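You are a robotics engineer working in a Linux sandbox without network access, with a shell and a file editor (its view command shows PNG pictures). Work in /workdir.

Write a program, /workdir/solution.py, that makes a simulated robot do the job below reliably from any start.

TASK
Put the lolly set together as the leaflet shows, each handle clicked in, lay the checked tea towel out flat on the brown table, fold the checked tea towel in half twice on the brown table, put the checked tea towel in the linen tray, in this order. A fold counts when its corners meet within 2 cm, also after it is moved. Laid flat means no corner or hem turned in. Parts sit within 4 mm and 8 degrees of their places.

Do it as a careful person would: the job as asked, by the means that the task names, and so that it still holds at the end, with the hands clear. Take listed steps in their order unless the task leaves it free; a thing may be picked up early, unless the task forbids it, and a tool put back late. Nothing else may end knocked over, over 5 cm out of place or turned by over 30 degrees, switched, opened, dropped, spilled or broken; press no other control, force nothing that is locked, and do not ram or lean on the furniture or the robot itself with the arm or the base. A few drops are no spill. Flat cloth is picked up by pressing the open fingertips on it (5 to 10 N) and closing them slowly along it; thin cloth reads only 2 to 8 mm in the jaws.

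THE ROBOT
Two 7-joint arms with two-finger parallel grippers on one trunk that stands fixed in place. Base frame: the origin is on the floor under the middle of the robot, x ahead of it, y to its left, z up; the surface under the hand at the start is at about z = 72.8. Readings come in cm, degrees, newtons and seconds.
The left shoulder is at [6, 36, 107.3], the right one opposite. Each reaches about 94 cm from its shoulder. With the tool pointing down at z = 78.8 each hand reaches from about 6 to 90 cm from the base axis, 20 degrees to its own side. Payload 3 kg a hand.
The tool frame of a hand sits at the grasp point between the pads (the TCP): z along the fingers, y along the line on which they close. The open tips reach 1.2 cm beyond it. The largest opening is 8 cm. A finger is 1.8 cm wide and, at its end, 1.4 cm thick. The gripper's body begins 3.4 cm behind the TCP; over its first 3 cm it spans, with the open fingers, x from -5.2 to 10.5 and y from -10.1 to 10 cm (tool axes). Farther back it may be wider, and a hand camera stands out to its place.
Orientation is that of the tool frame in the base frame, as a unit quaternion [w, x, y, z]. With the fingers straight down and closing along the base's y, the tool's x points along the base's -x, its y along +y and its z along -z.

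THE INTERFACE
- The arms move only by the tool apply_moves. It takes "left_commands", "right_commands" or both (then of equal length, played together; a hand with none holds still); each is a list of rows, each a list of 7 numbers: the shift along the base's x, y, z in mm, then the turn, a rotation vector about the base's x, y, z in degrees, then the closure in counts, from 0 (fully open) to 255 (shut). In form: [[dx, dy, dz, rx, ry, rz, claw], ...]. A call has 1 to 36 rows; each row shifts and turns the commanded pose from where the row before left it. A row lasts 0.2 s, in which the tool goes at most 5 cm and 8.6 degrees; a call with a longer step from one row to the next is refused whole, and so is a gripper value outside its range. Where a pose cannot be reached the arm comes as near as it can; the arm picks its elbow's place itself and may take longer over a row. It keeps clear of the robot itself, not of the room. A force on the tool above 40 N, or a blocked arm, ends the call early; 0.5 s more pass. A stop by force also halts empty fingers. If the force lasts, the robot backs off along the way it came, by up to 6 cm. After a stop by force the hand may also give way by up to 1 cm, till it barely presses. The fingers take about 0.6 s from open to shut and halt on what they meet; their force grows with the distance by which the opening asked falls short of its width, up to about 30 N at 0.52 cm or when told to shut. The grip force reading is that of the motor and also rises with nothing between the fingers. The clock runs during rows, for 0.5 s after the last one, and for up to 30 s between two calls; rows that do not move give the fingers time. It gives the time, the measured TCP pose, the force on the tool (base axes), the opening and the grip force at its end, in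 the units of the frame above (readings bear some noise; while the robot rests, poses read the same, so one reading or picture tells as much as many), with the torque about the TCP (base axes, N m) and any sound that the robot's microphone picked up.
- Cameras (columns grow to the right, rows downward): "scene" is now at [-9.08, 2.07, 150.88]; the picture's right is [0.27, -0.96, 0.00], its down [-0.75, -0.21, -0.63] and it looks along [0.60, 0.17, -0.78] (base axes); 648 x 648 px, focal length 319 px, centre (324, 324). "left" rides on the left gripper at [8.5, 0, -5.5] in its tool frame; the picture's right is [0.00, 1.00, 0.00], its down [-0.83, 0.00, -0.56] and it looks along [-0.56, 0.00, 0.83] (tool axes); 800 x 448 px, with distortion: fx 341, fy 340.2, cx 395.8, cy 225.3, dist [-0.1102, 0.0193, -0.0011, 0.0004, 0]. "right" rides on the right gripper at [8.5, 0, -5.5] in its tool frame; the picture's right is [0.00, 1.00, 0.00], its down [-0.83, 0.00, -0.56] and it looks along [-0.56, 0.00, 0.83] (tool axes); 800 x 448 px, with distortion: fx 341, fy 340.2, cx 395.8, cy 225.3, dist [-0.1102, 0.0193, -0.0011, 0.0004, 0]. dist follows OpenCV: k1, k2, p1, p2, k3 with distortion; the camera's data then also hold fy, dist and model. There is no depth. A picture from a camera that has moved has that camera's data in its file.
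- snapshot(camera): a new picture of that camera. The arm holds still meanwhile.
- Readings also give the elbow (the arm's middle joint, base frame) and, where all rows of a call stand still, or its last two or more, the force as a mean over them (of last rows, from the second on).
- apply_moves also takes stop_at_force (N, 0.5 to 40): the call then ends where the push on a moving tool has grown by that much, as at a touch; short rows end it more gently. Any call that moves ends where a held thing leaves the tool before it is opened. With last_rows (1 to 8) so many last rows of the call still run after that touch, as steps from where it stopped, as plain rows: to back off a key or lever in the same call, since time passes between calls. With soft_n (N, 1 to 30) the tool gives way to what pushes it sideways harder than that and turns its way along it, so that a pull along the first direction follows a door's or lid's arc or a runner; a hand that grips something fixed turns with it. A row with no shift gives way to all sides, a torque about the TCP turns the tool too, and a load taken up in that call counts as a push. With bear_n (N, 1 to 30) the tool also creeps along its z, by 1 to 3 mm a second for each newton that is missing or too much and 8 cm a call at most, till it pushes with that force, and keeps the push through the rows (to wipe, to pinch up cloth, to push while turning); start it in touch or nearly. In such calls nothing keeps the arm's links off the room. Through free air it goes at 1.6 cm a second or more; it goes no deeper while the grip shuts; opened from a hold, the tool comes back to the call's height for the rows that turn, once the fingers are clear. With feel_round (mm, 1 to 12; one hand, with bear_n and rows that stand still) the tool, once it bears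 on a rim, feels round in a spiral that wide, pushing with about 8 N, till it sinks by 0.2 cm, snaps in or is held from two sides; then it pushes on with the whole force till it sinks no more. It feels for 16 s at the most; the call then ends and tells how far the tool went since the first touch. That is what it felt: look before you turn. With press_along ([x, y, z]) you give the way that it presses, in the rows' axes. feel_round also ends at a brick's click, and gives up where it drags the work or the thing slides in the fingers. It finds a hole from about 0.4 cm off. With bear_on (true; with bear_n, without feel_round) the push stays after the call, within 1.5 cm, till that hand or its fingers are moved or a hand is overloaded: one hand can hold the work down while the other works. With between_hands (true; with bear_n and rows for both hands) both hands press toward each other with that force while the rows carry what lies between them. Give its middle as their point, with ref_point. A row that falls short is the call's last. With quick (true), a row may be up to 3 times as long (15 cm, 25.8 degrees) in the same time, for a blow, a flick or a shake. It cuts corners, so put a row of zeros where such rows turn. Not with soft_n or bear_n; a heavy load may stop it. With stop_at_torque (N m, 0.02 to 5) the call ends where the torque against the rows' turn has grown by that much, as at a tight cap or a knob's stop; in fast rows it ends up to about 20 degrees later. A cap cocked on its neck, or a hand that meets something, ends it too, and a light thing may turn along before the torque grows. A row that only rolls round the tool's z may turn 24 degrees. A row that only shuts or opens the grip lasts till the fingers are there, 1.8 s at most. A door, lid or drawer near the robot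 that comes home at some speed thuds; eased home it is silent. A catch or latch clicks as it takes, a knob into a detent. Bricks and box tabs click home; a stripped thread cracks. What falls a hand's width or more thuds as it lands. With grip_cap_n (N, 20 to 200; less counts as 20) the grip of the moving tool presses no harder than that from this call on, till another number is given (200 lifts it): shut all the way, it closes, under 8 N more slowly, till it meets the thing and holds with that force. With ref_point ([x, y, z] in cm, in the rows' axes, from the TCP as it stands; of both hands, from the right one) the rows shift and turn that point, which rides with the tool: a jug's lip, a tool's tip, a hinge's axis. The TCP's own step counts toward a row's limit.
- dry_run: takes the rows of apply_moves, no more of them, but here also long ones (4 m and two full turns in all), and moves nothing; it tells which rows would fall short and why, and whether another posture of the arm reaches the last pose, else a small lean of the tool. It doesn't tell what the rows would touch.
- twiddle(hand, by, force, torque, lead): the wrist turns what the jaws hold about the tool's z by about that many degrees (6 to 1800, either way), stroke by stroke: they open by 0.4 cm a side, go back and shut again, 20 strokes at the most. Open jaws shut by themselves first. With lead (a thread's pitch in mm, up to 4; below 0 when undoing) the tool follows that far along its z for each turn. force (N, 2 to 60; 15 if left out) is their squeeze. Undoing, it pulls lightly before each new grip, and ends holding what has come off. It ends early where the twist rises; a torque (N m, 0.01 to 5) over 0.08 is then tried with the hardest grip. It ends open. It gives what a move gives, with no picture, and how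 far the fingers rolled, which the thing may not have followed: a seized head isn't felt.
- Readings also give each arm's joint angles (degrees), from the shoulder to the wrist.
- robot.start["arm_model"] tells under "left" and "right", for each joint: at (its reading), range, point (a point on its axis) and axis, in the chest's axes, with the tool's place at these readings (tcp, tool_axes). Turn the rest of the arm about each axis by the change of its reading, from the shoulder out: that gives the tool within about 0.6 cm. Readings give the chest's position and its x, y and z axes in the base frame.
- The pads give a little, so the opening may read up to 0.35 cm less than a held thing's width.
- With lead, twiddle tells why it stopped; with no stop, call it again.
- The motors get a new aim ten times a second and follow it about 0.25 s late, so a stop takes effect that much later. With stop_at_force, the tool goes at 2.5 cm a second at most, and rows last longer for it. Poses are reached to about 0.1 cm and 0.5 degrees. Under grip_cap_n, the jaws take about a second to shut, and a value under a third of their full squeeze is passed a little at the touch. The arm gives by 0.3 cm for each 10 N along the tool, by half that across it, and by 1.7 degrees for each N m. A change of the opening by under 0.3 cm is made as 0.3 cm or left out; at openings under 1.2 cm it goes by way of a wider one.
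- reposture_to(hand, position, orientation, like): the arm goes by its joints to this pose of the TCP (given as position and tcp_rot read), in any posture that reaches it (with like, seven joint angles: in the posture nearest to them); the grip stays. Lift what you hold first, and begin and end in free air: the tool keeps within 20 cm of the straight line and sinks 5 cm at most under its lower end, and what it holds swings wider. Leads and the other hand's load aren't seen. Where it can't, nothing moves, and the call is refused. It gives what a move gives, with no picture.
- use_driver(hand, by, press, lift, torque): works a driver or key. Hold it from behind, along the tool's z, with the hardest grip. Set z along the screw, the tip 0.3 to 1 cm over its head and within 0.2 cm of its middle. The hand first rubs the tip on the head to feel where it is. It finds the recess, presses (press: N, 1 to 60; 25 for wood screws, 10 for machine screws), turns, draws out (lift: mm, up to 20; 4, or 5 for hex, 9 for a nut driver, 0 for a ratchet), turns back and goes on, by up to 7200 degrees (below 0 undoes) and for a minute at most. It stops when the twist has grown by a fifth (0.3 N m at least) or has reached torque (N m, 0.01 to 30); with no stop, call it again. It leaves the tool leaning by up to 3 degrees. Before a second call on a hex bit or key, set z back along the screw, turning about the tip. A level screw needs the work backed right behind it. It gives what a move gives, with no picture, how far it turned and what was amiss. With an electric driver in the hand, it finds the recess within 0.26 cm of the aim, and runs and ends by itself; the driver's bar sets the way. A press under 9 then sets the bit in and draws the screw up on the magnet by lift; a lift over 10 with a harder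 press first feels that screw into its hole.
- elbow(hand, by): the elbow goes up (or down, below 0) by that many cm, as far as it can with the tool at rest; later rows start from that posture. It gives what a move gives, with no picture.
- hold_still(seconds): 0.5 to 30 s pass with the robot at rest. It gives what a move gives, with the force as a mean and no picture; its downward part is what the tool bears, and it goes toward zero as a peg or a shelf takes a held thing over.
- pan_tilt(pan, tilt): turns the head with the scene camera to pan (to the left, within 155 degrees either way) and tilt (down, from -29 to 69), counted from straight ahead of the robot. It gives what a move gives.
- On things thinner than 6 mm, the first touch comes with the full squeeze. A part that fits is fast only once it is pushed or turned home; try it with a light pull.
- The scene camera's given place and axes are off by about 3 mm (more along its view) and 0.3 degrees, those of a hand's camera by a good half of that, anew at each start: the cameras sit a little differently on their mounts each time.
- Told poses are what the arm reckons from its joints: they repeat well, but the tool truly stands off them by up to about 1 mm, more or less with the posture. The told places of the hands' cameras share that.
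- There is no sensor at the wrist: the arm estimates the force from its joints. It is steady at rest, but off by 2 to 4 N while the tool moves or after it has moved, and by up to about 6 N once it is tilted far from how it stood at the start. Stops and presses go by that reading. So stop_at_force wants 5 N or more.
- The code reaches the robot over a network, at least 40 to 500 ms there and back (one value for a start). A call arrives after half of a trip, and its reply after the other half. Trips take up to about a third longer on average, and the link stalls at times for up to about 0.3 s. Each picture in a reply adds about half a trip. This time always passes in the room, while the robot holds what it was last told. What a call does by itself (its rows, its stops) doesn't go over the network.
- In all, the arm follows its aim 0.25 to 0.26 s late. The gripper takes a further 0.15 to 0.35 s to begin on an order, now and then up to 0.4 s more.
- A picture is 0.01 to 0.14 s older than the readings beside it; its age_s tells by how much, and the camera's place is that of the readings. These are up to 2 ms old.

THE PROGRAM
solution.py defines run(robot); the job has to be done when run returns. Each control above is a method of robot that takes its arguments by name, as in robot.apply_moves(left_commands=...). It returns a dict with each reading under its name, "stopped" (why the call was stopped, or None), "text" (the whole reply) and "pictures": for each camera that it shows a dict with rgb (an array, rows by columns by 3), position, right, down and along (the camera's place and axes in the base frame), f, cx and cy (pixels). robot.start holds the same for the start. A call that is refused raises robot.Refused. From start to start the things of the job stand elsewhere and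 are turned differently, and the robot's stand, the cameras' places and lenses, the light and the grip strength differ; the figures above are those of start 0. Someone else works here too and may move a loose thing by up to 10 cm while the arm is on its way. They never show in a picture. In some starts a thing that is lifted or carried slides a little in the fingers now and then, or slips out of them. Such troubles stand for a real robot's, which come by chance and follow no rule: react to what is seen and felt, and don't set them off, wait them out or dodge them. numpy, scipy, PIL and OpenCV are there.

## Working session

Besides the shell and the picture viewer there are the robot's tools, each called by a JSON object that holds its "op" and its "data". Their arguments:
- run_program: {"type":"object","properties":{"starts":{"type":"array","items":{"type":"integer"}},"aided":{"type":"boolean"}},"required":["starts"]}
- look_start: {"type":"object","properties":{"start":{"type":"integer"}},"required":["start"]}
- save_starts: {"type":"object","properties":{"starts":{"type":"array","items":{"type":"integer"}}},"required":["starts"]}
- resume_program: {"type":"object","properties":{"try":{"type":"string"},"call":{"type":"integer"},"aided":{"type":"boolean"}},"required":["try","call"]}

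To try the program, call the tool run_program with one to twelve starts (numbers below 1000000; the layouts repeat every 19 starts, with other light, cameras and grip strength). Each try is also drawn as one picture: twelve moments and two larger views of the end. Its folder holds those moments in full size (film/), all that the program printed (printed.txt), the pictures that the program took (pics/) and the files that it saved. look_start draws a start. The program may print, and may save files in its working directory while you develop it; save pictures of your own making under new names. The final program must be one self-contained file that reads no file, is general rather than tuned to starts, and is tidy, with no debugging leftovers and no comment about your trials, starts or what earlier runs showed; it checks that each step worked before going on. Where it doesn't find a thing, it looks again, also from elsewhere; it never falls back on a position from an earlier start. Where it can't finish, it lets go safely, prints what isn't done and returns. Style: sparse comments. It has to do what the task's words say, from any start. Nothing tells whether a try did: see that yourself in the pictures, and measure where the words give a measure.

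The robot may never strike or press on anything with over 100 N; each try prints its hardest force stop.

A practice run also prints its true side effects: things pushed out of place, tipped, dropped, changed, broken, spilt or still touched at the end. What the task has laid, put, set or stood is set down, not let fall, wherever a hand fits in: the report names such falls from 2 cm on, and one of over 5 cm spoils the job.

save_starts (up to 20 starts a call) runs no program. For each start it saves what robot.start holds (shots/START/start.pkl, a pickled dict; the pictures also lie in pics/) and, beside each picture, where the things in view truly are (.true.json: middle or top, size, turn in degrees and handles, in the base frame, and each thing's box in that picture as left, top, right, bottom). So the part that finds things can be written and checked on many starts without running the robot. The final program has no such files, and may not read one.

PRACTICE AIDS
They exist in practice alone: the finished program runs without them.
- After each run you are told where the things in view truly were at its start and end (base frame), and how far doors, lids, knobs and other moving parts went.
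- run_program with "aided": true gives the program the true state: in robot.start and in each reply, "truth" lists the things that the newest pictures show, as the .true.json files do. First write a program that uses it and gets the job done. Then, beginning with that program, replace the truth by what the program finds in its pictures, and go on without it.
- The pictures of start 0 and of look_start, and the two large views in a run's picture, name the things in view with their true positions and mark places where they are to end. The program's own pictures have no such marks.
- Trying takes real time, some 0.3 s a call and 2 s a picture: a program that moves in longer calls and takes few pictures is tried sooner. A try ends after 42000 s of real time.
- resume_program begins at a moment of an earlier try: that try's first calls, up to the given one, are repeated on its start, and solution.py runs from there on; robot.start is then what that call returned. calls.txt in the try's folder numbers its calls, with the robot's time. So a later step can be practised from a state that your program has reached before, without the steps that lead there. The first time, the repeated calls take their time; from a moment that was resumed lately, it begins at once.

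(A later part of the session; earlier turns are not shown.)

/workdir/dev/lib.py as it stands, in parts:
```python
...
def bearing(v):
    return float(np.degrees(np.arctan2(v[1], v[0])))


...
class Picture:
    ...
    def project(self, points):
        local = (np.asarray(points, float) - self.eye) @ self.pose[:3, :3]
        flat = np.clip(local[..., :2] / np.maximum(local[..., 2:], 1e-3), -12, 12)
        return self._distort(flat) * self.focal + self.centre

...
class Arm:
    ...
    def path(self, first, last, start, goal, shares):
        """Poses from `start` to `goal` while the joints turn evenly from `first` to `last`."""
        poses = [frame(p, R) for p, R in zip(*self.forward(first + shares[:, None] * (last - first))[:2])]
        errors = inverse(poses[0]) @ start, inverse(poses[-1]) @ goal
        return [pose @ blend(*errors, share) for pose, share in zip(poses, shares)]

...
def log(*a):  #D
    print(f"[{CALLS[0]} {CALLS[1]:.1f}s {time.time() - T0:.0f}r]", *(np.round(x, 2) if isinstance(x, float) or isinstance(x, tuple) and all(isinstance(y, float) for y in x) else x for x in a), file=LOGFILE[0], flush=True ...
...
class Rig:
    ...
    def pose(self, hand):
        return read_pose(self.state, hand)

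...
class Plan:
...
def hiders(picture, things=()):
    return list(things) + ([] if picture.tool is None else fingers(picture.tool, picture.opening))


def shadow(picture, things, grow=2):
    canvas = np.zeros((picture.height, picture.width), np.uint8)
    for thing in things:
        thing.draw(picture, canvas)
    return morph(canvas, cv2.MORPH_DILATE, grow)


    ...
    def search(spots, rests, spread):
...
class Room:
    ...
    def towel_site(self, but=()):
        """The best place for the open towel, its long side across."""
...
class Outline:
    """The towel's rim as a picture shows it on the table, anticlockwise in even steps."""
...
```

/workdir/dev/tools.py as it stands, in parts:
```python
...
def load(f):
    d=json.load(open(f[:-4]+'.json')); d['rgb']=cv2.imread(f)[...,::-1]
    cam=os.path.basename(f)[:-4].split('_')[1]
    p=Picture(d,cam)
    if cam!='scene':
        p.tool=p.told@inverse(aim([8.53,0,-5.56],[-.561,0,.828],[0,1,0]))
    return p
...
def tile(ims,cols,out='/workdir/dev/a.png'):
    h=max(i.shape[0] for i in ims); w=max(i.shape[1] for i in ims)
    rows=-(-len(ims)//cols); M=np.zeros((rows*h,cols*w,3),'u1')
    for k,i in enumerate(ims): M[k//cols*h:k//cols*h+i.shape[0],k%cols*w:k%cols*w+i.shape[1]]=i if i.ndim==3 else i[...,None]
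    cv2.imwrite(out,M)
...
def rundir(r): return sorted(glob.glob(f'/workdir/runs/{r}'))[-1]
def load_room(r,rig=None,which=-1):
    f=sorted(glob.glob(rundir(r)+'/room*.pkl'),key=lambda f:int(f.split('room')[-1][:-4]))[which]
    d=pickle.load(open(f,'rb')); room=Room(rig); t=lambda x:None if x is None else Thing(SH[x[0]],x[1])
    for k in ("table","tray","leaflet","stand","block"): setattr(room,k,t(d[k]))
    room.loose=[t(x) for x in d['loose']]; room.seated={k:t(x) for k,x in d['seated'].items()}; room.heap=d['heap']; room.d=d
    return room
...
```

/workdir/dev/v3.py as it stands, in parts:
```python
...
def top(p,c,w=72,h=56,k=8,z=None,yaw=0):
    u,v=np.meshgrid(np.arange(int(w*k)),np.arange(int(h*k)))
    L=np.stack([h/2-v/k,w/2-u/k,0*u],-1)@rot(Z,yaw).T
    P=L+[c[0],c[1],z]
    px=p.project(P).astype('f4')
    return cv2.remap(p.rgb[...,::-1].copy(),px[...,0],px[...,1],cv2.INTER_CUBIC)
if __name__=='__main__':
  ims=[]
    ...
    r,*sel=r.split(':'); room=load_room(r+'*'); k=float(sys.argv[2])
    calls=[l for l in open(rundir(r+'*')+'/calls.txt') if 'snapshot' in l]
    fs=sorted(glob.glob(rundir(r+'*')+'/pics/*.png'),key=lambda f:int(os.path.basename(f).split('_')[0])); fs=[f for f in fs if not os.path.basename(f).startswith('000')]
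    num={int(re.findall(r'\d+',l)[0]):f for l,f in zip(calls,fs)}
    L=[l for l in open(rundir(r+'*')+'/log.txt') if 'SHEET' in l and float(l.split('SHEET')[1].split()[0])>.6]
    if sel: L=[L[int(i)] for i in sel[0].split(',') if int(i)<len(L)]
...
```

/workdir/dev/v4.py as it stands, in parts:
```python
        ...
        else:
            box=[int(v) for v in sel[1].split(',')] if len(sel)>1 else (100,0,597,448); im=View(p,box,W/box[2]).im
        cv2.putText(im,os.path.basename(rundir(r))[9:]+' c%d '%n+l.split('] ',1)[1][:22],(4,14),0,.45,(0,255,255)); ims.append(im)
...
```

View /workdir/dev/a.png

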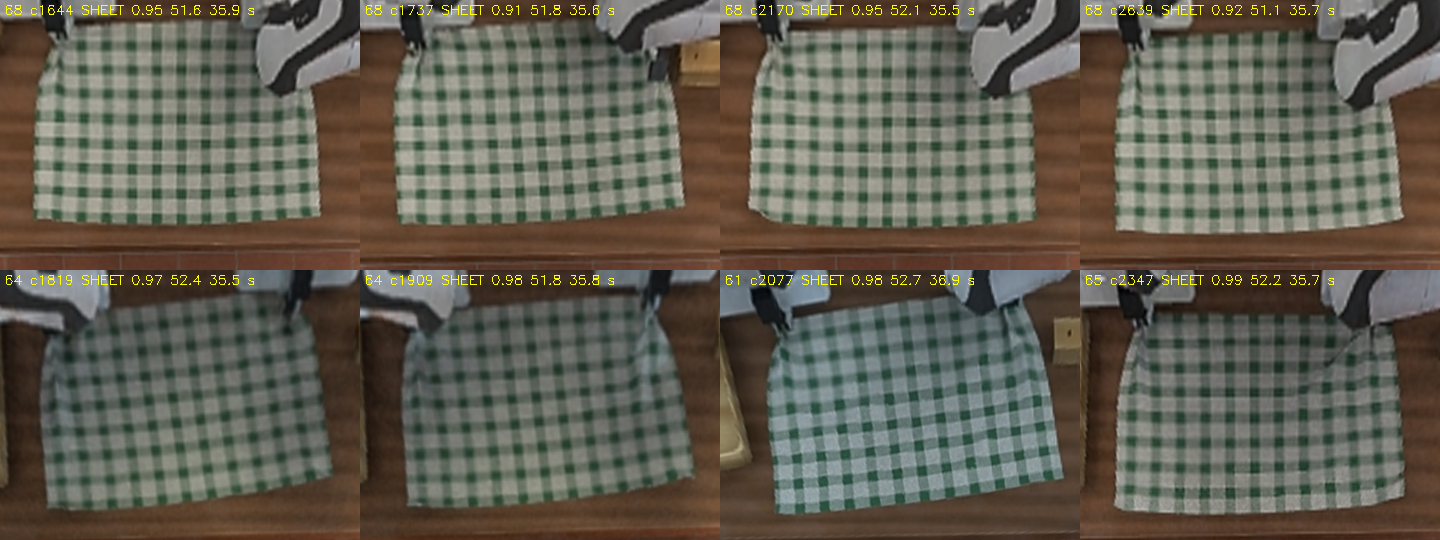

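```bash
cd /workdir/dev && sed -n '726,740p' ../runs/117_start68/calls.txt | tr '\n' ';'; echo; grep -E "SHEET|measured" ../runs/117_start68/log.txt | sed -n 3,4p | cut -c1-260; cat > v14.py <<'E'
# v14.py W regex cams RUN[:i,j].. : the last picture of each camera up to the matching log line's call
from v3 import *
def by_call(r):
    calls=[int(l.split()[0].strip('.:')) for l in open(rundir(r)+'/calls.txt') if 'snapshot' in l]
    fs=sorted(glob.glob(rundir(r)+'/pics/*.png'),key=lambda f:int(os.path.basename(f).split('_')[0])); fs=[f for f in fs if not os.path.basename(f).startswith('000')]
    return dict(zip(calls[-len(fs):],fs))
if __name__=='__main__':
  ims=[]; W=int(sys.argv[1])
  for r in sys.argv[4:]:
    r,*sel=r.split(':'); num=by_call(r); room=load_room(r); room.hidden=lambda p:shadow(p,hiders(p),3)
    L=[l for l in open(rundir(r)+'/log.txt') if re.search(sys.argv[2],l)]
    for l in [L[int(i)] for i in sel[0].split(',')] if sel else L:
        n=int(l.split()[0][1:])+int(os.environ.get('DN',0))
        for cam in sys.argv[3].split(','):
            k=max(k for k in num if k<=n and re.search(cam,num[k].split('/')[-1])); p=load(num[k]); p.table=room.table
            if os.environ.get('OUT'):
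                try:
                    o=Outline(room,p); p.rgb=p.rgb.copy()
                    for q in p.project(o.points): cv2.circle(p.rgb,(int(q[0]),int(q[1])),1,(255,255,0),-1)
                    for q in p.project(o.hems): cv2.circle(p.rgb,(int(q[0]),int(q[1])),1,(255,0,0),-1)
                except Failure: pass
            if p.camera=='scene' and not os.environ.get('BOX'): im=top(p,room.towel_site()[:3,3],72,54,k=W/72,z=room.z+.2,yaw=bearing(room.table.pose[:3,0]))
            else: x,y,w,h=eval(os.environ.get('BOX','100,0,597,448')); im=cv2.resize(p.rgb[y:y+h,x:x+w,::-1],(W,W*h//w),interpolation=cv2.INTER_AREA)
            cv2.putText(im,r.split('start')[1]+' %d'%k+p.camera[0],(4,14),0,.45,(0,255,255)); ims.append(im)
  tile(ims,int(os.environ.get('COLS',4)))
E
OUT=1 python3 v14.py 350 measured right 117_start68:1,2,4,7 117_start64:4,5 117_start61:4 117_start74:1
```

```text
726 1621.9 s apply_moves;727 1623.8 s apply_moves;728 1625.3 s apply_moves;729 1627.0 s apply_moves;730 1628.8 s apply_moves;731 1629.1 s snapshot;732 1633.9 s apply_moves;733 1635.7 s apply_moves;734 1641.6 s apply_moves;735 1643.2 s reposture_to;736 1644.5 s pan_tilt;737 1644.8 s snapshot;738 1650.7 s apply_moves;739 1651.0 s snapshot;740 1656.5 s apply_moves;
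[364 751.0s 863r] TROUBLE a move was stopped: stopped in row 15 (left hand): the held thing left the tool; the commanded pose is now the measured one
[511 1086.2s 1279r] TROUBLE a move was stopped: stopped in row 13 (right hand): the held thing left the tool; the commanded pose is now the measured one
```

View /workdir/dev/a.png

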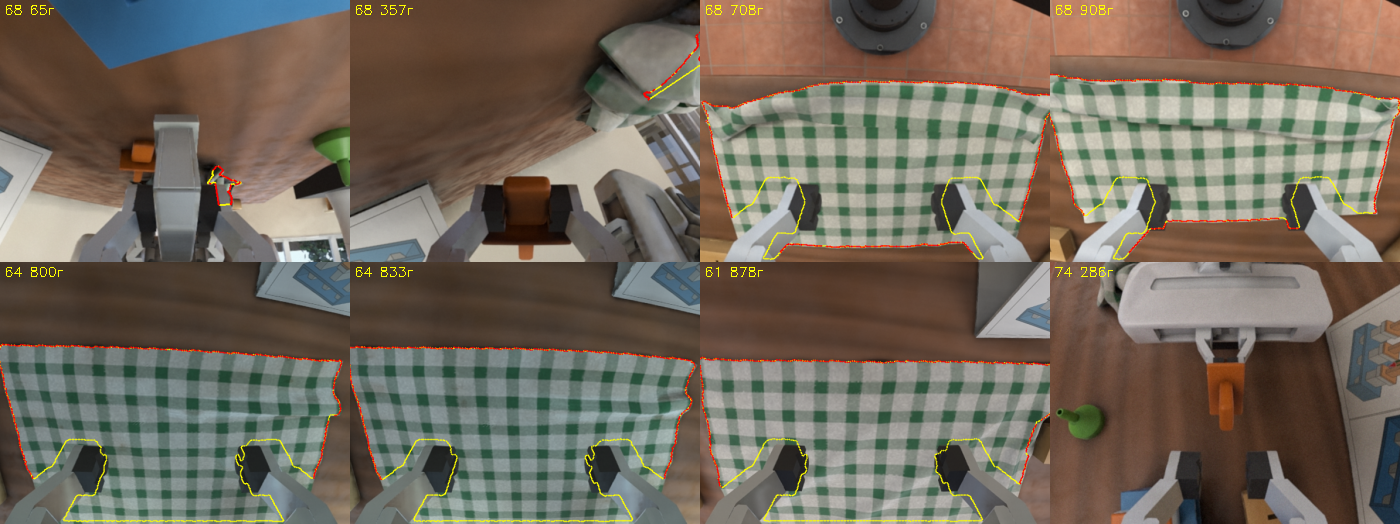

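```bash
cd /workdir/dev && python3 v14.py 360 "\] SHEET" scene 117_start68:1,2,4,7 117_start64:3,4 117_start61:3 117_start65:5; cp a.png b.png;  OUT=1 BOX=0,0,800,448 python3 v14.py 360 "\] measured" left,right 117_start68:1,4 117_start61:3 117_start68:7; python3 -c "
import cv2,numpy as np
cv2.imwrite('a.png',np.vstack([cv2.imread('b.png'),cv2.imread('a.png')]))"; grep -hE "\] (SHEET|measured)" ../runs/117_start68/log.txt | sed -n '3,4p;9,10p' | cut -c1-240
```

```text
[737 1644.5s 2238r] SHEET 0.95 51.6 35.9 sides [51.01 30.99 50.57 35.19] at [1.88 1.44] 1 | -16.1,26.6,0.1 18.1,26.8,2.0 19.8,-22.7,1.5 -14.7,-24.6,0.1 0.98 tcp
[745 1664.2s 2253r] measured 19.3,27.5 17.9,-23.5 -14.7,-24.7 -16.2,26.9 sides [50.98 32.64 51.59 35.46] lacks [ 0.14 -0.02  0.44  0.56] | -16.1,26.6,0.1 18.1,26.8,2.0 19.8,-22.7,1.5 -14.7,-24.6,0.1 0.98 tcp
[938 2170.0s 3358r] SHEET 0.95 52.1 35.5 sides [50.58 31.29 50.8  34.92] at [1.78 1.66] 0 | -14.8,-24.6,0.5 20.1,-23.0,0.1 19.4,28.2,0.6 -14.6,26.0,2.2 0.99 tcp
[946 2189.5s 3372r] measured 19.4,28.0 17.9,-23.6 -14.9,-24.6 -15.9,26.7 sides [51.62 32.83 51.33 35.23] lacks [-0.32 -0.05  0.36  0.99] | -14.8,-24.6,0.5 20.1,-23.0,0.1 19.4,28.2,0.6 -14.6,26.0,2.2 0.99 tcpTraceback (most recent call last):
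  File "/workdir/dev/v14.py", line 22, in <module>
    if p.camera=='scene' and not os.environ.get('BOX'): im=top(p,room.towel_site()[:3,3],72,54,k=W/72,z=room.z+.2,yaw=bearing(room.table.pose[:3,0]))
                                                                 ~~~~~~~~~~~~~~~^^
  File "/workdir/dev/lib.py", line 1271, in towel_site
    reach = np.max([self.rig.arms[h].span(apply(self.table.pose, corners[:, k])) for k, h in enumerate(HANDS)], 0)
                    ^^^^^^^^^^^^^
AttributeError: 'NoneType' object has no attribute 'arms'
Traceback (most recent call last):
  File "<string>", line 3, in <module>
    cv2.imwrite('a.png',np.vstack([cv2.imread('b.png'),cv2.imread('a.png')]))
                        ~~~~~~~~~^^^^^^^^^^^^^^^^^^^^^^^^^^^^^^^^^^^^^^^^^^^
ValueError: all the input array dimensions except for the concatenation axis must match exactly, but along dimension 1, the array at index 0 has size 1400 and the array at index 1 has size 1440
```

View /workdir/dev/a.png

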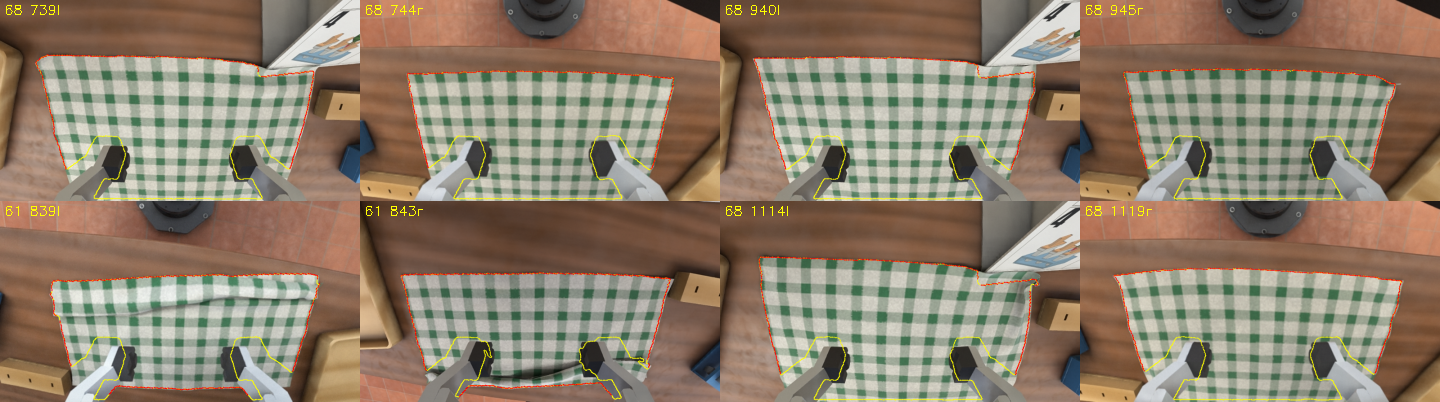

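```bash
cd /workdir; mkdir -p old; cp -r src old/src_117; wc -l src/*.py; cat src/32_towel.py
```

```text
   277 src/00_core.py
    45 src/01_dev.py
   169 src/05_rig.py
   183 src/10_vision.py
    83 src/12_models.py
    90 src/14_fit.py
   208 src/16_world.py
   304 src/18_room.py
    86 src/20_grasps.py
   455 src/22_lolly.py
   122 src/30_cloth.py
   433 src/32_towel.py
    76 src/33_flat.py
   105 src/34_fold.py
   192 src/35_rim.py
    45 src/36_stow.py
    59 src/90_run.py
     7 src/95_dev.py
  2939 total
# ---------------------------------------------------------------- handling the towel

class Stance:
    """How a hand stands on the towel to pinch up a ridge."""

    def __init__(self, cost, tool, joints, turn):
        self.cost, self.tool, self.joints, self.turn = cost, tool, joints, turn


def heeled(tool, way):
    """The tool tipped by a degree, so that its rear finger stands lower."""
    return frame(tool[:3, 3], Rotation.from_rotvec(np.cross(way, Z), degrees=True).as_matrix() @ tool[:3, :3])


class Towel:
    """Moves of the hands on the towel, about a clear site on the table.

    A grip is a spot, the way that the pinched ridge runs from it and the opening of the jaws.
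    """

    TURNS = 0, 180

    def __init__(self, room):
        self.room, self.rig, self.held = room, room.rig, room.pinched
        self.site = room.towel_site()
        self.edge = -(inverse(room.table.pose) @ self.site)[0, 3]
        self.centre = float(np.clip(-self.site[1, 3], -8, 8))

    def near(self):
        """How far ahead the near hem is to lie, so that the hands still get at the far one."""
        nears = np.linspace(self.edge - 0.7, max(self.edge + 3, -2 - SHORT / 2), 5)
        return min(nears, key=lambda near: self.pinch_plan(self.hem_grips(apply(self.site, CORNERS + (near + SHORT / 2 + 1.5) * X)))[0] - near / 4)

    @property
    def apart(self):
        return norm(self.tips("left") - self.tips("right"))

    @property
    def pull(self):
        return (self.rig.force("right") - self.rig.force("left")) @ self.way(0, 1) / 2

    def at(self, ahead, left, height=0.0):
        return apply(self.site, [ahead, left, height])

    def way(self, ahead, left):
        return self.site[:3, :3] @ unit([ahead, left, 0])

    def tips(self, hand):
        return backed(self.rig.pose(hand), -TIP)[:3, 3]

    def overview(self):
        self.room.park()
        for turn in (0, 25, -25):
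            self.rig.turn_head(bearing(self.at(9, 0)) + turn, 50)
            picture = self.rig.look("scene")
            self.room.heap = find_heap(picture, self.room.table)
            with contextlib.suppress(Failure):
                return Outline(self.room, picture)
        raise Failure("the towel is not on the table")

    def close_view(self, hand, target, inward, distance, height=0.2):
        stances = self.stances(hand, target + 2 * inward, inward, 6.0)
        yaw = bearing(inward) + (stances[0].turn if stances else 0)
        pictures = self.room.look_at(hand, target + 0.2 * distance * heading(yaw), distance, [yaw], lean=-18)
        if not pictures:
            raise Failure(f"the {hand} camera cannot be brought over the towel")
        return Outline(self.room, pictures[0], height)

    def stances(self, hand, spot, ridge, width, *motions):
        room, arm, options = self.room, self.rig.arms[hand], list(itertools.product(self.TURNS, (0, 12, -12, 24, -24, 35, -35)))
        tools = [backed(down(spot, bearing(ridge) + turn, lean), TIP) for turn, lean in options]
        tools = [shifted(tool, (room.z - fingers(tool, width)[0].lowest) * Z) for tool in tools]
        joints, slack = arm.solve(tools)
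        for motion in (*motions, *(frame(6 * Z) @ motion for motion in (np.eye(4), *motions[-1:]))):
            slack = np.minimum(slack, arm.solve(motion @ tools, joints)[1])
        points, found = room.obstacles(), []
        for (turn, lean), tool, q, spare in zip(options, tools, joints, slack):
            if spare > 4:
                parts = [part for motion in (np.eye(4), *motions) for part in hand_parts(motion @ tool, width)]
                free = min(clearance(parts, points), room.arm_room(hand, q, points), parts[-1].lowest - room.z - 1)
                cost = abs(lean) / 40 + abs(turn) / 900 + abs(wrap(turn, 180)) / 30 + max(20 - spare, 0) / 20
                found.append(Stance(cost + tightness(free, 1.0), tool, q, turn))
        return sorted((s for s in found if s.cost < np.inf), key=lambda s: s.cost)

    def together(self, choices):
        """The cost of the stances, one for each hand, that go together best, and those stances."""
        best = np.inf, None
        for stances in itertools.product(*choices.values()):
            cost, plan = sum(s.cost for s in stances), dict(zip(choices, stances))
            if cost < best[0]:
                cost += tightness(self.room.room_between({h: plan[h].joints if h in plan else self.rig.joints(h) for h in HANDS}), 4.0)
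                best = min(best, (cost, plan), key=lambda b: b[0])
        return best

    def pinch_plan(self, grips):
        return self.together({hand: self.stances(hand, *grip) for hand, grip in grips.items()})

    def touch(self, plan, widths):
        room, rig = self.room, self.rig
        if not plan:
            raise Failure("the hands cannot get at the towel")
        rig.asked.update(zip(plan, widths))
        room.travel({h: shifted(s.tool, 5 * Z) for h, s in plan.items()}, {h: s.joints for h, s in plan.items()})
        rig.move_both({h: shifted(s.tool, 1.3 * Z) for h, s in plan.items()}, speed=0.5, settle=0, stop_at_force=7)
        for hand, stance in plan.items():
            rig.probe(hand, shifted(stance.tool, -0.6 * Z), 0.16, 6)

    def pinch(self, grips, across=np.zeros(3)):
        """Pinches up ridges. Given the way across from the left hand, only the outer fingers move, and the cloth between them rests."""
        rig, (_, plan) = self.rig, self.pinch_plan(grips)
        for hand, stance in (plan or {}).items():
            stance.tool = heeled(stance.tool, SIDE[hand] * across)
        self.touch(plan, [grip[2] for grip in grips.values()])
        touched = np.array([rig.place(h)[2] - s.tool[2, 3] for h, s in plan.items()])  #D
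        self.work_on_cloth(plan, 0.0, across)
        rig.move_both({hand: shifted(rig.pose(hand), 0.8 * Z) for hand in plan})
        log("pinch", *plan, "w", np.array([g[2] for g in grips.values()]), "touch", touched, "lean", [(round(angle_between(s.tool[:3, 2], -Z)), s.turn) for s in plan.values()], [rig.opening(h) for h in plan])  #D
        self.held.update({hand: stance.turn for hand, stance in plan.items()})
        self.check_holds()

    def pinch_sides(self, grips, across=np.zeros(3)):
        """Pinches the flat towel with both hands; if either gets no thin ridge, it is smoothed out again."""
        try:
            self.pinch(grips, across)
        except Failure:
            if max(self.tips(hand)[2] for hand in HANDS) > self.room.z + 2:
                raise
        if len(self.held) == 2 and max(map(self.rig.opening, HANDS)) < 0.9:
            return True
        log("MISSED")  #D
        self.held.clear()
        self.rig.move_both({hand: shifted(self.rig.pose(hand), -0.7 * Z) for hand in HANDS}, speed=0.3)
        self.work_on_cloth(HANDS, RIDGE + 1, across)
        self.lift_off()
        return False

    def work_on_cloth(self, hands, width, across):
        """Brings the jaws slowly to an opening while they bear on the cloth; the arms go a row behind them."""
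        rig, rows = self.rig, {hand: [] for hand in hands}
        count = int(2 * max(abs(rig.asked[hand] - width) for hand in hands)) + 2
        for hand in hands:
            widths = np.pad(np.linspace(rig.asked[hand], width, count), (4, 2), "edge")
            for step, rig.asked[hand] in zip(np.diff(widths), widths[2:]):
                rows[hand].append(rig.row(hand, -step / 2 * SIDE[hand] * across))
        if rig.send(rows, bear_n=6, press_along=[0, 0, -1]):
            log("   SPIKE", rig.state["stopped"][:80])  #D
            rig.grip(hands, width)

    def check_holds(self):
        lost = [hand for hand in self.held if self.rig.opening(hand) < 0.06]
        for hand in lost:
            del self.held[hand]
        if lost:
            self.rig.grip(lost, 3.0)
            raise Failure(f"the towel is not in the {lost[0]} hand")

    def holds(self, hand, point, ridge, last):
        """Stances that bring the fingertips to a point, those first in which the tool leans and turns least."""
        room, arm = self.room, self.rig.arms[hand]
        wished = down(point, bearing(ridge) + last.turn)
        hinge = np.cross(point - arm.shoulder, Z)
        turns = np.array(list(itertools.product((0, 12, 25, 40, 55, 70, -15, -30, -45), (0, 25, -25, 55, -55, 95, -95, 140, -140))))
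        tools = [backed(frame(point, rot(hinge, tilt) @ rot(Z, spin) @ wished[:3, :3]), TIP) for tilt, spin in turns]
        tools = [shifted(t, max(0.0, point[2] - min(f.lowest for f in fingers(t, 1.0))) * Z) for t in tools]
        joints, slack = arm.solve(tools, last.joints)
        if (slack > 3).mean() < 0.2:
            joints, slack = arm.solve(tools)
        costs = np.abs(turns) @ [1, 1.2] + 2 * np.maximum(16 - slack, 0) + np.maximum(np.abs(joints - last.joints).max(1) - 110, 0)
        points = room.obstacles()
        for k in np.argsort(costs):
            parts = hand_parts(tools[k], 1.0)
            if slack[k] > 3 and min(clearance(parts, points), room.arm_room(hand, joints[k], points), parts[-1].lowest - room.z) > 0.3:
                yield Stance(costs[k] / 40, tools[k], joints[k], last.turn)

    def track(self, ways, plan):
        """Costs and stances along ways, whose stops are points for the fingertips with the way that the pinched ridge is to run."""
        for stops in zip(*ways.values()):
            cost, plan = self.together({h: itertools.islice(self.holds(h, *stop, plan[h]), 9) for h, stop in zip(ways, stops)})
            if plan is None:
                raise Failure("the arms cannot take the towel where it should go")
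            yield cost, plan

    def carry(self, ways, speed=3.0, smooth=6, **options):
        """Takes the towel along; if an arm falls short, it changes its posture and goes on."""
        rig = self.rig
        for within in (0.5, 1.0, 2.0):
            rig.relax(ways)
            track = list(self.track(ways, {h: Stance(0, rig.pose(h), rig.joints(h), self.held[h]) for h in ways}))
            goals = {hand: [plan[hand].tool for _, plan in track] for hand in ways}
            stopped = rig.move_both(goals, speed=speed, smooth=smooth, **options)
            self.check_holds()
            if stopped and options or all(rig.is_at(hand, poses[-1], within) for hand, poses in goals.items()):
                return
            self.room.check(stopped, {})
            reached = np.argmin(sum(norm([point for point, _ in way] - self.tips(hand)) for hand, way in ways.items()))
            log("  SHORT", reached, len(track), *(np.round(gap(rig.pose(h), g[-1]), 1) for h, g in goals.items()), *(rig.joints(h).round() for h in ways), extra(rig)[-130:])  #D
            ways = {hand: way[reached:] for hand, way in ways.items()}
            rig.unwind(ways)
        raise Failure("the arms fall short with the towel")

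    def release(self, hands, width=6.0):
        hands = list(hands)
        self.rig.grip(hands, width, wait=3)
        for hand in hands:
            self.held.pop(hand, None)
        self.room.go({hand: shifted(backed(self.rig.pose(hand), 2), 4 * Z) for hand in hands}, speed=1.5)

    def lift_off(self):
        self.rig.move_both({hand: shifted(self.rig.pose(hand), 5 * Z) for hand in HANDS}, speed=1.5)

    def put_down(self):
        """Lowers onto the table whatever the hands still hold of the towel."""
        rig = self.rig
        for attempt in range(4):
            with contextlib.suppress(Failure):
                self.check_holds()
                if attempt and len(self.held) == 2:
                    cramped = max(HANDS, key=lambda h: abs(rig.joints(h)[4]))
                    rig.grip(cramped, 6.0)
                    del self.held[cramped]
                if self.held:
                    self.room.park(set(HANDS) - set(self.held))
                    spots = {h: self.at(4, -8 + 9 * SIDE[h] * (len(self.held) - 1)) for h in self.held}
                    for hand in self.held if attempt > 1 else ():
                        self.held[hand] = 0
                        rig.break_out(hand, down(spots[hand] + 45 * Z, -90 * SIDE[hand]), 3.0)
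                    self.carry({h: [(spot + height * Z, self.way(0, -SIDE[h])) for height in (max(self.tips(h)[2] - self.room.z, 38), 4)]
                                for h, spot in spots.items()}, speed=2.0)
                break
        if self.held:
            self.release(self.held)

    def hem_grips(self, corners, insets=(0, 0)):
        """Grips beside the corners of the far hem."""
        axes = midway(*corners[:2])[:3, :3]
        return {h: (end - axes @ [NIP, SIDE[h] * (RIDGE / 2 + 1.35 + inset), 0], -axes[:, 0], RIDGE)
                for h, end, inset in zip(HANDS, corners, insets)}

    def tauten(self, most):
        """Draws the held hem straight without stretching it; returns half the distance that the hands are to keep."""
        pulls = [self.pull]  #D
        for goal in np.arange(most, self.apart + 0.3, -1.2)[::-1]:
            self.rig.move_both({h: shifted(self.rig.pose(h), (goal - self.apart) / 2 * self.way(0, SIDE[h])) for h in HANDS}, settle=2)
            pulls.append(self.pull)  #D
            if self.pull > 4.5:
                break
        log("   taut", self.apart, np.round(pulls, 1))  #D
        return self.apart / 2 - max(self.pull - 1.5, 0) / 8

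    def middle_grips(self, corners, width, depth):
        """Both ways to give the hands the middles of two opposite sides."""
        ends = (corners[::2] + corners[1::2]) / 2
        line = unit(ends[1] - ends[0])
        grips = [(ends[0] + depth * line, line, width), (ends[1] - depth * line, -line, width)]
        return [dict(zip(HANDS, order)) for order in (grips, grips[::-1])]

    def close_ups(self, corners, height=0.2):
        """Looks closely at the corners, two with each hand; returns for each its outline and where its hems meet."""
        self.room.park()
        grips = min(self.middle_grips(corners, 6.0, 0.0), key=lambda g: self.pinch_plan(g)[0])
        found, outlines, inwards = corners.copy(), [None] * 4, inwards_of(corners)
        for hand, (middle, line, _) in grips.items():
            self.room.park([OTHER[hand]])
            outline = self.close_view(hand, middle, line, 0.55 * norm(corners[0] - corners[1]), height)
            for k in np.argsort(norm(corners - middle))[:2]:
                outlines[k] = outline
                with contextlib.suppress(Failure):
                    found[k] = outline.square(outline.corner_like(corners[k], inwards[k], 6.0).tip, inwards[k])
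        true(self, f"measured {' '.join('%.1f,%.1f' % tuple(p[:2]) for p in apply(inverse(self.site), found))} sides {sides_of(found)} lacks {np.array([-o.reach(*c) for o, *c in zip(outlines, found, inwards)])} |")  #D
        return outlines, found


class Spreading(Towel):
    """Lets gravity find the corners, then lays the towel down by one long edge."""

    TURNS = 0, 20, -20, 35, -35

    def spread(self):
        """Returns the corners of the towel once it lies flat."""
        self.unfold(self.overview())
        self.turn_over(self.hang())
        half = self.hang()
        for _ in range(2):
            if 2 * half < LONG - 5:
                self.turn_over(half)
                half = self.hang()
        self.lay_out(half)
        return Flattening(self.room).flatten()

    def take_corner(self, hand, tip, inward, within):
        for depth in (1.6, 2.0, 2.6):
            outline = self.close_view(hand, tip, inward, 18 + within)
            corner = outline.corner_like(tip, inward, within)
            true(self, f"corner {hand} {apply(inverse(self.site), corner.tip)[:2]} {bearing(corner.inward):.0f} angle {corner.angle:.0f} off {norm(corner.tip - tip):.1f} |", None)  #D
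            spot, width = outline.span(corner, depth)
            others = set(self.held)
            try:
                return self.pinch({hand: (spot, corner.inward, min(width + 1.2, OPEN))})
            except Failure:
                if set(self.held) != others:
                    raise
                tip, inward = corner.tip, corner.inward
                self.room.go({hand: self.room.raised(self.rig.pose(hand), 7)})
        raise Failure(f"the {hand} hand gets no hold of the towel")

    def unfold(self, outline):
        hand = self.take_any(outline)
        for turn in range(9):
            at_corner = turn > 0 or self.rig.opening(hand) < 0.28
            length = self.take_lowest(hand)
            hand = OTHER[hand]
            if at_corner and length > 45 and self.stretch() > DIAGONAL - 7:
                hand, corner = self.show_flaps()
                self.release([hand])
                return self.take_corner(hand, corner.tip, corner.inward, 7.0)
        raise Failure("the towel does not come open")

    def take_any(self, outline):
        """An open towel is taken crosswise at a near corner, so that it comes down again with its far hem in front."""
        plans = [(self.pinch_plan({hand: (c.tip + 2 * c.inward, c.inward, OPEN)})[0] + abs(c.angle - 80) / 60
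                  - (outline.area > 0.7 * LONG * SHORT and c.inward @ self.way(1, SIDE[hand]) > 0.7) * norm(outline.points - c.tip).max() / 2, hand, c)
                 for c in outline.corners(150) for hand in HANDS]
        for _, hand, corner in sorted((plan for plan in plans if plan[0] < np.inf), key=lambda plan: plan[0])[:3]:
            with contextlib.suppress(Failure):
                self.room.park([OTHER[hand]])
                self.take_corner(hand, corner.tip, corner.inward, 7.0)
                return hand
        self.room.park()
        grips = min(({hand: (outline.points.mean(0), heading(turn), RIDGE)} for hand in HANDS for turn in (0, 60, 120)),
                    key=lambda g: self.pinch_plan(g)[0])
        self.pinch(grips)
        return next(iter(grips))

    def take_lowest(self, hand):
        """Hangs the towel from one hand, trails its lowest corner on the table and takes that with the other.

        Returns how long the towel hung down.
        """
        other, side = OTHER[hand], SIDE[hand]
        inward = self.way(0, -side)
        if other in self.held:
            self.carry({h: [(self.at(0, self.centre + 14 * SIDE[h], 20 if h == hand else 10), self.way(0, -SIDE[h]))] for h in HANDS})
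            self.release([other])
        self.room.park([other])
        feet = [self.at(0, self.centre + side * left) for left in range(-14, 12, 2)]
        foot = next((f for f in feet if self.rig.arms[hand].span(f) < 80), feet[-1])
        self.carry({hand: [(at_height(self.rig.place(hand), self.room.z + 36), inward), (foot + (DIAGONAL + 3) * Z, inward)]})
        length = self.hanging_length(hand)
        true(self, f"hang {length:.1f} |", None)  #D
        self.carry({hand: [(foot - way * inward + max(length + height, 14) * Z, inward)
                           for way, height in ((0, 1), (28, -13), (42, -24))]}, speed=2.2)
        self.rig.unwind([hand])
        rim = Outline(self.room, self.rig.look("scene")).points
        self.take_corner(other, rim[np.argmax(rim @ inward)], -inward, 8.0)
        return length

    def hanging_length(self, hand):
        picture, top, drops = self.rig.look("scene"), self.tips(hand), np.arange(0, DIAGONAL - 3, 0.5)
        pixels = picture.project(top - drops[:, None, None] * Z + np.arange(-12, 12.1, 0.5)[:, None] * unit(np.cross(top - picture.eye, Z)))
        stripes = picture.inside(pixels, 2) & (sample(colour_map(picture, "check"), pixels) > 0.5)
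        towel = stripes & largest(morph(stripes, cv2.MORPH_DILATE, 5), stripes + 0.001)
        return drops[towel.any(1)].max(initial=SHORT / 2) + 2

    def diagonal(self, *stops):
        return {h: [(self.at(ahead, self.centre / 2 + SIDE[h] * half, height), self.way(0, -SIDE[h])) for ahead, half, height in stops]
                for h in HANDS}

    def stretch(self):
        """Pulls the towel taut between the hands; returns their distance."""
        half = min(self.apart / 2, 21)
        self.carry(self.diagonal((0, half - 2, 28), (13, half, 37)))
        for _ in range(3):
            self.carry(self.diagonal((13, DIAGONAL / 2 - 2.5, 35)), stop_at_force=9)
            if not self.rig.state["stopped"] or self.pull > 2.5:
                break
        log("stretch", 2 * half, self.apart, self.pull, bool(self.rig.state["stopped"]))  #D
        return self.apart

    def show_flaps(self):
        """Draws the free corners of the diagonally held towel over the table's rim; returns the hand next to the upper one, and that corner."""
        self.carry(self.diagonal((self.edge - 6, 27.5, 35)), speed=2.0)
        self.rig.rest(1.5)
        self.carry(self.diagonal((self.edge - 6, 27.5, 20)), speed=2.0, smooth=2)
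        self.carry(self.diagonal((self.edge + 25, 27, 13), (self.edge + 31, 25.5, 7)), speed=2.0, smooth=3)
        outline = Outline(self.room, self.rig.look("scene"))
        upper = self.upper_flap(outline)
        for hand in (upper, OTHER[upper]):
            with contextlib.suppress(Failure):
                return hand, outline.corner_like(self.at(self.edge + 5, self.centre / 2 + 12 * SIDE[hand]), self.way(1, 0), 14.0)
        raise Failure("the towel shows no free corner")

    def upper_flap(self, outline):
        """Tells the upper flap by the slant of the stripes beyond the notch between the two free corners."""
        lanes = np.array([[self.at(self.edge + ahead, self.centre / 2 + left) for ahead in range(1, 25)] for left in range(-18, 19)])
        starts = np.cumprod(~outline.covers(lanes[:, :-1]), axis=1).sum(1)
        k = np.argmax(starts - np.maximum(np.minimum.accumulate(starts), np.minimum.accumulate(starts[::-1])[::-1])
                      - np.abs(np.arange(-18, 19)) / 8)
        notch = lanes[k, starts[k]]
        slant = wrap(outline.weave(notch + 7 * self.way(1, 0), 7) - bearing(self.way(1, 0)), 90)
        true(self, f"flaps {slant:.0f} |", None)  #D
        return "right" if slant < 0 else "left"

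    def long_edge(self, half, *stops, slant=1):
        return {h: [(self.at(ahead, SIDE[h] * half, height), self.way(slant, -SIDE[h])) for ahead, height in stops] for h in HANDS}

    def hang(self):
        """Hangs the towel from its long edge; returns half the distance of the hands."""
        self.carry(self.long_edge(min(self.apart / 2, 19.7), (-3, 25), (4, SHORT + 3)))
        return self.tauten(LONG - 2.4)

    def turn_over(self, half):
        """Draws the hanging towel onto the table over the rim and takes its other two corners, which a pinch cures of curling."""
        near = max(self.near, self.edge + 3) + 1
        self.carry(self.long_edge(half, (self.edge + 4, SHORT + 3), (self.edge - 5, SHORT + 3), slant=0), smooth=4)
        self.rig.rest(1.5)
        self.carry(self.long_edge(half - 0.2, (self.edge - 5, 22), slant=0), speed=2.0, smooth=2)
        self.carry(self.long_edge(half - 0.2, (self.edge + 14, 11), (near + SHORT - 3.5, 4), slant=0), speed=2.2, smooth=3)
        self.release(HANDS)
        self.room.park(["right"])
        true(self, "OVER")  #D
        for hand in HANDS:
            self.take_corner(hand, self.at(near, SIDE[hand] * LONG / 2), self.way(1, -SIDE[hand]), 13.0)

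    def lay_out(self, half):
        """Draws the hanging towel onto the site from behind, at first so flatly that its hem trails."""
        self.carry(self.long_edge(half, (20, SHORT + 2), (22, SHORT)), smooth=3)
        self.rig.rest(1.5)
        true(self, "EDGE")  #D
        self.carry(self.long_edge(half - 0.1, (18, SHORT - 2.2), (-6, SHORT - 8), (self.near + 2, 17), (self.near, 0.6)), speed=3.5, smooth=2)
        self.release(HANDS)
```

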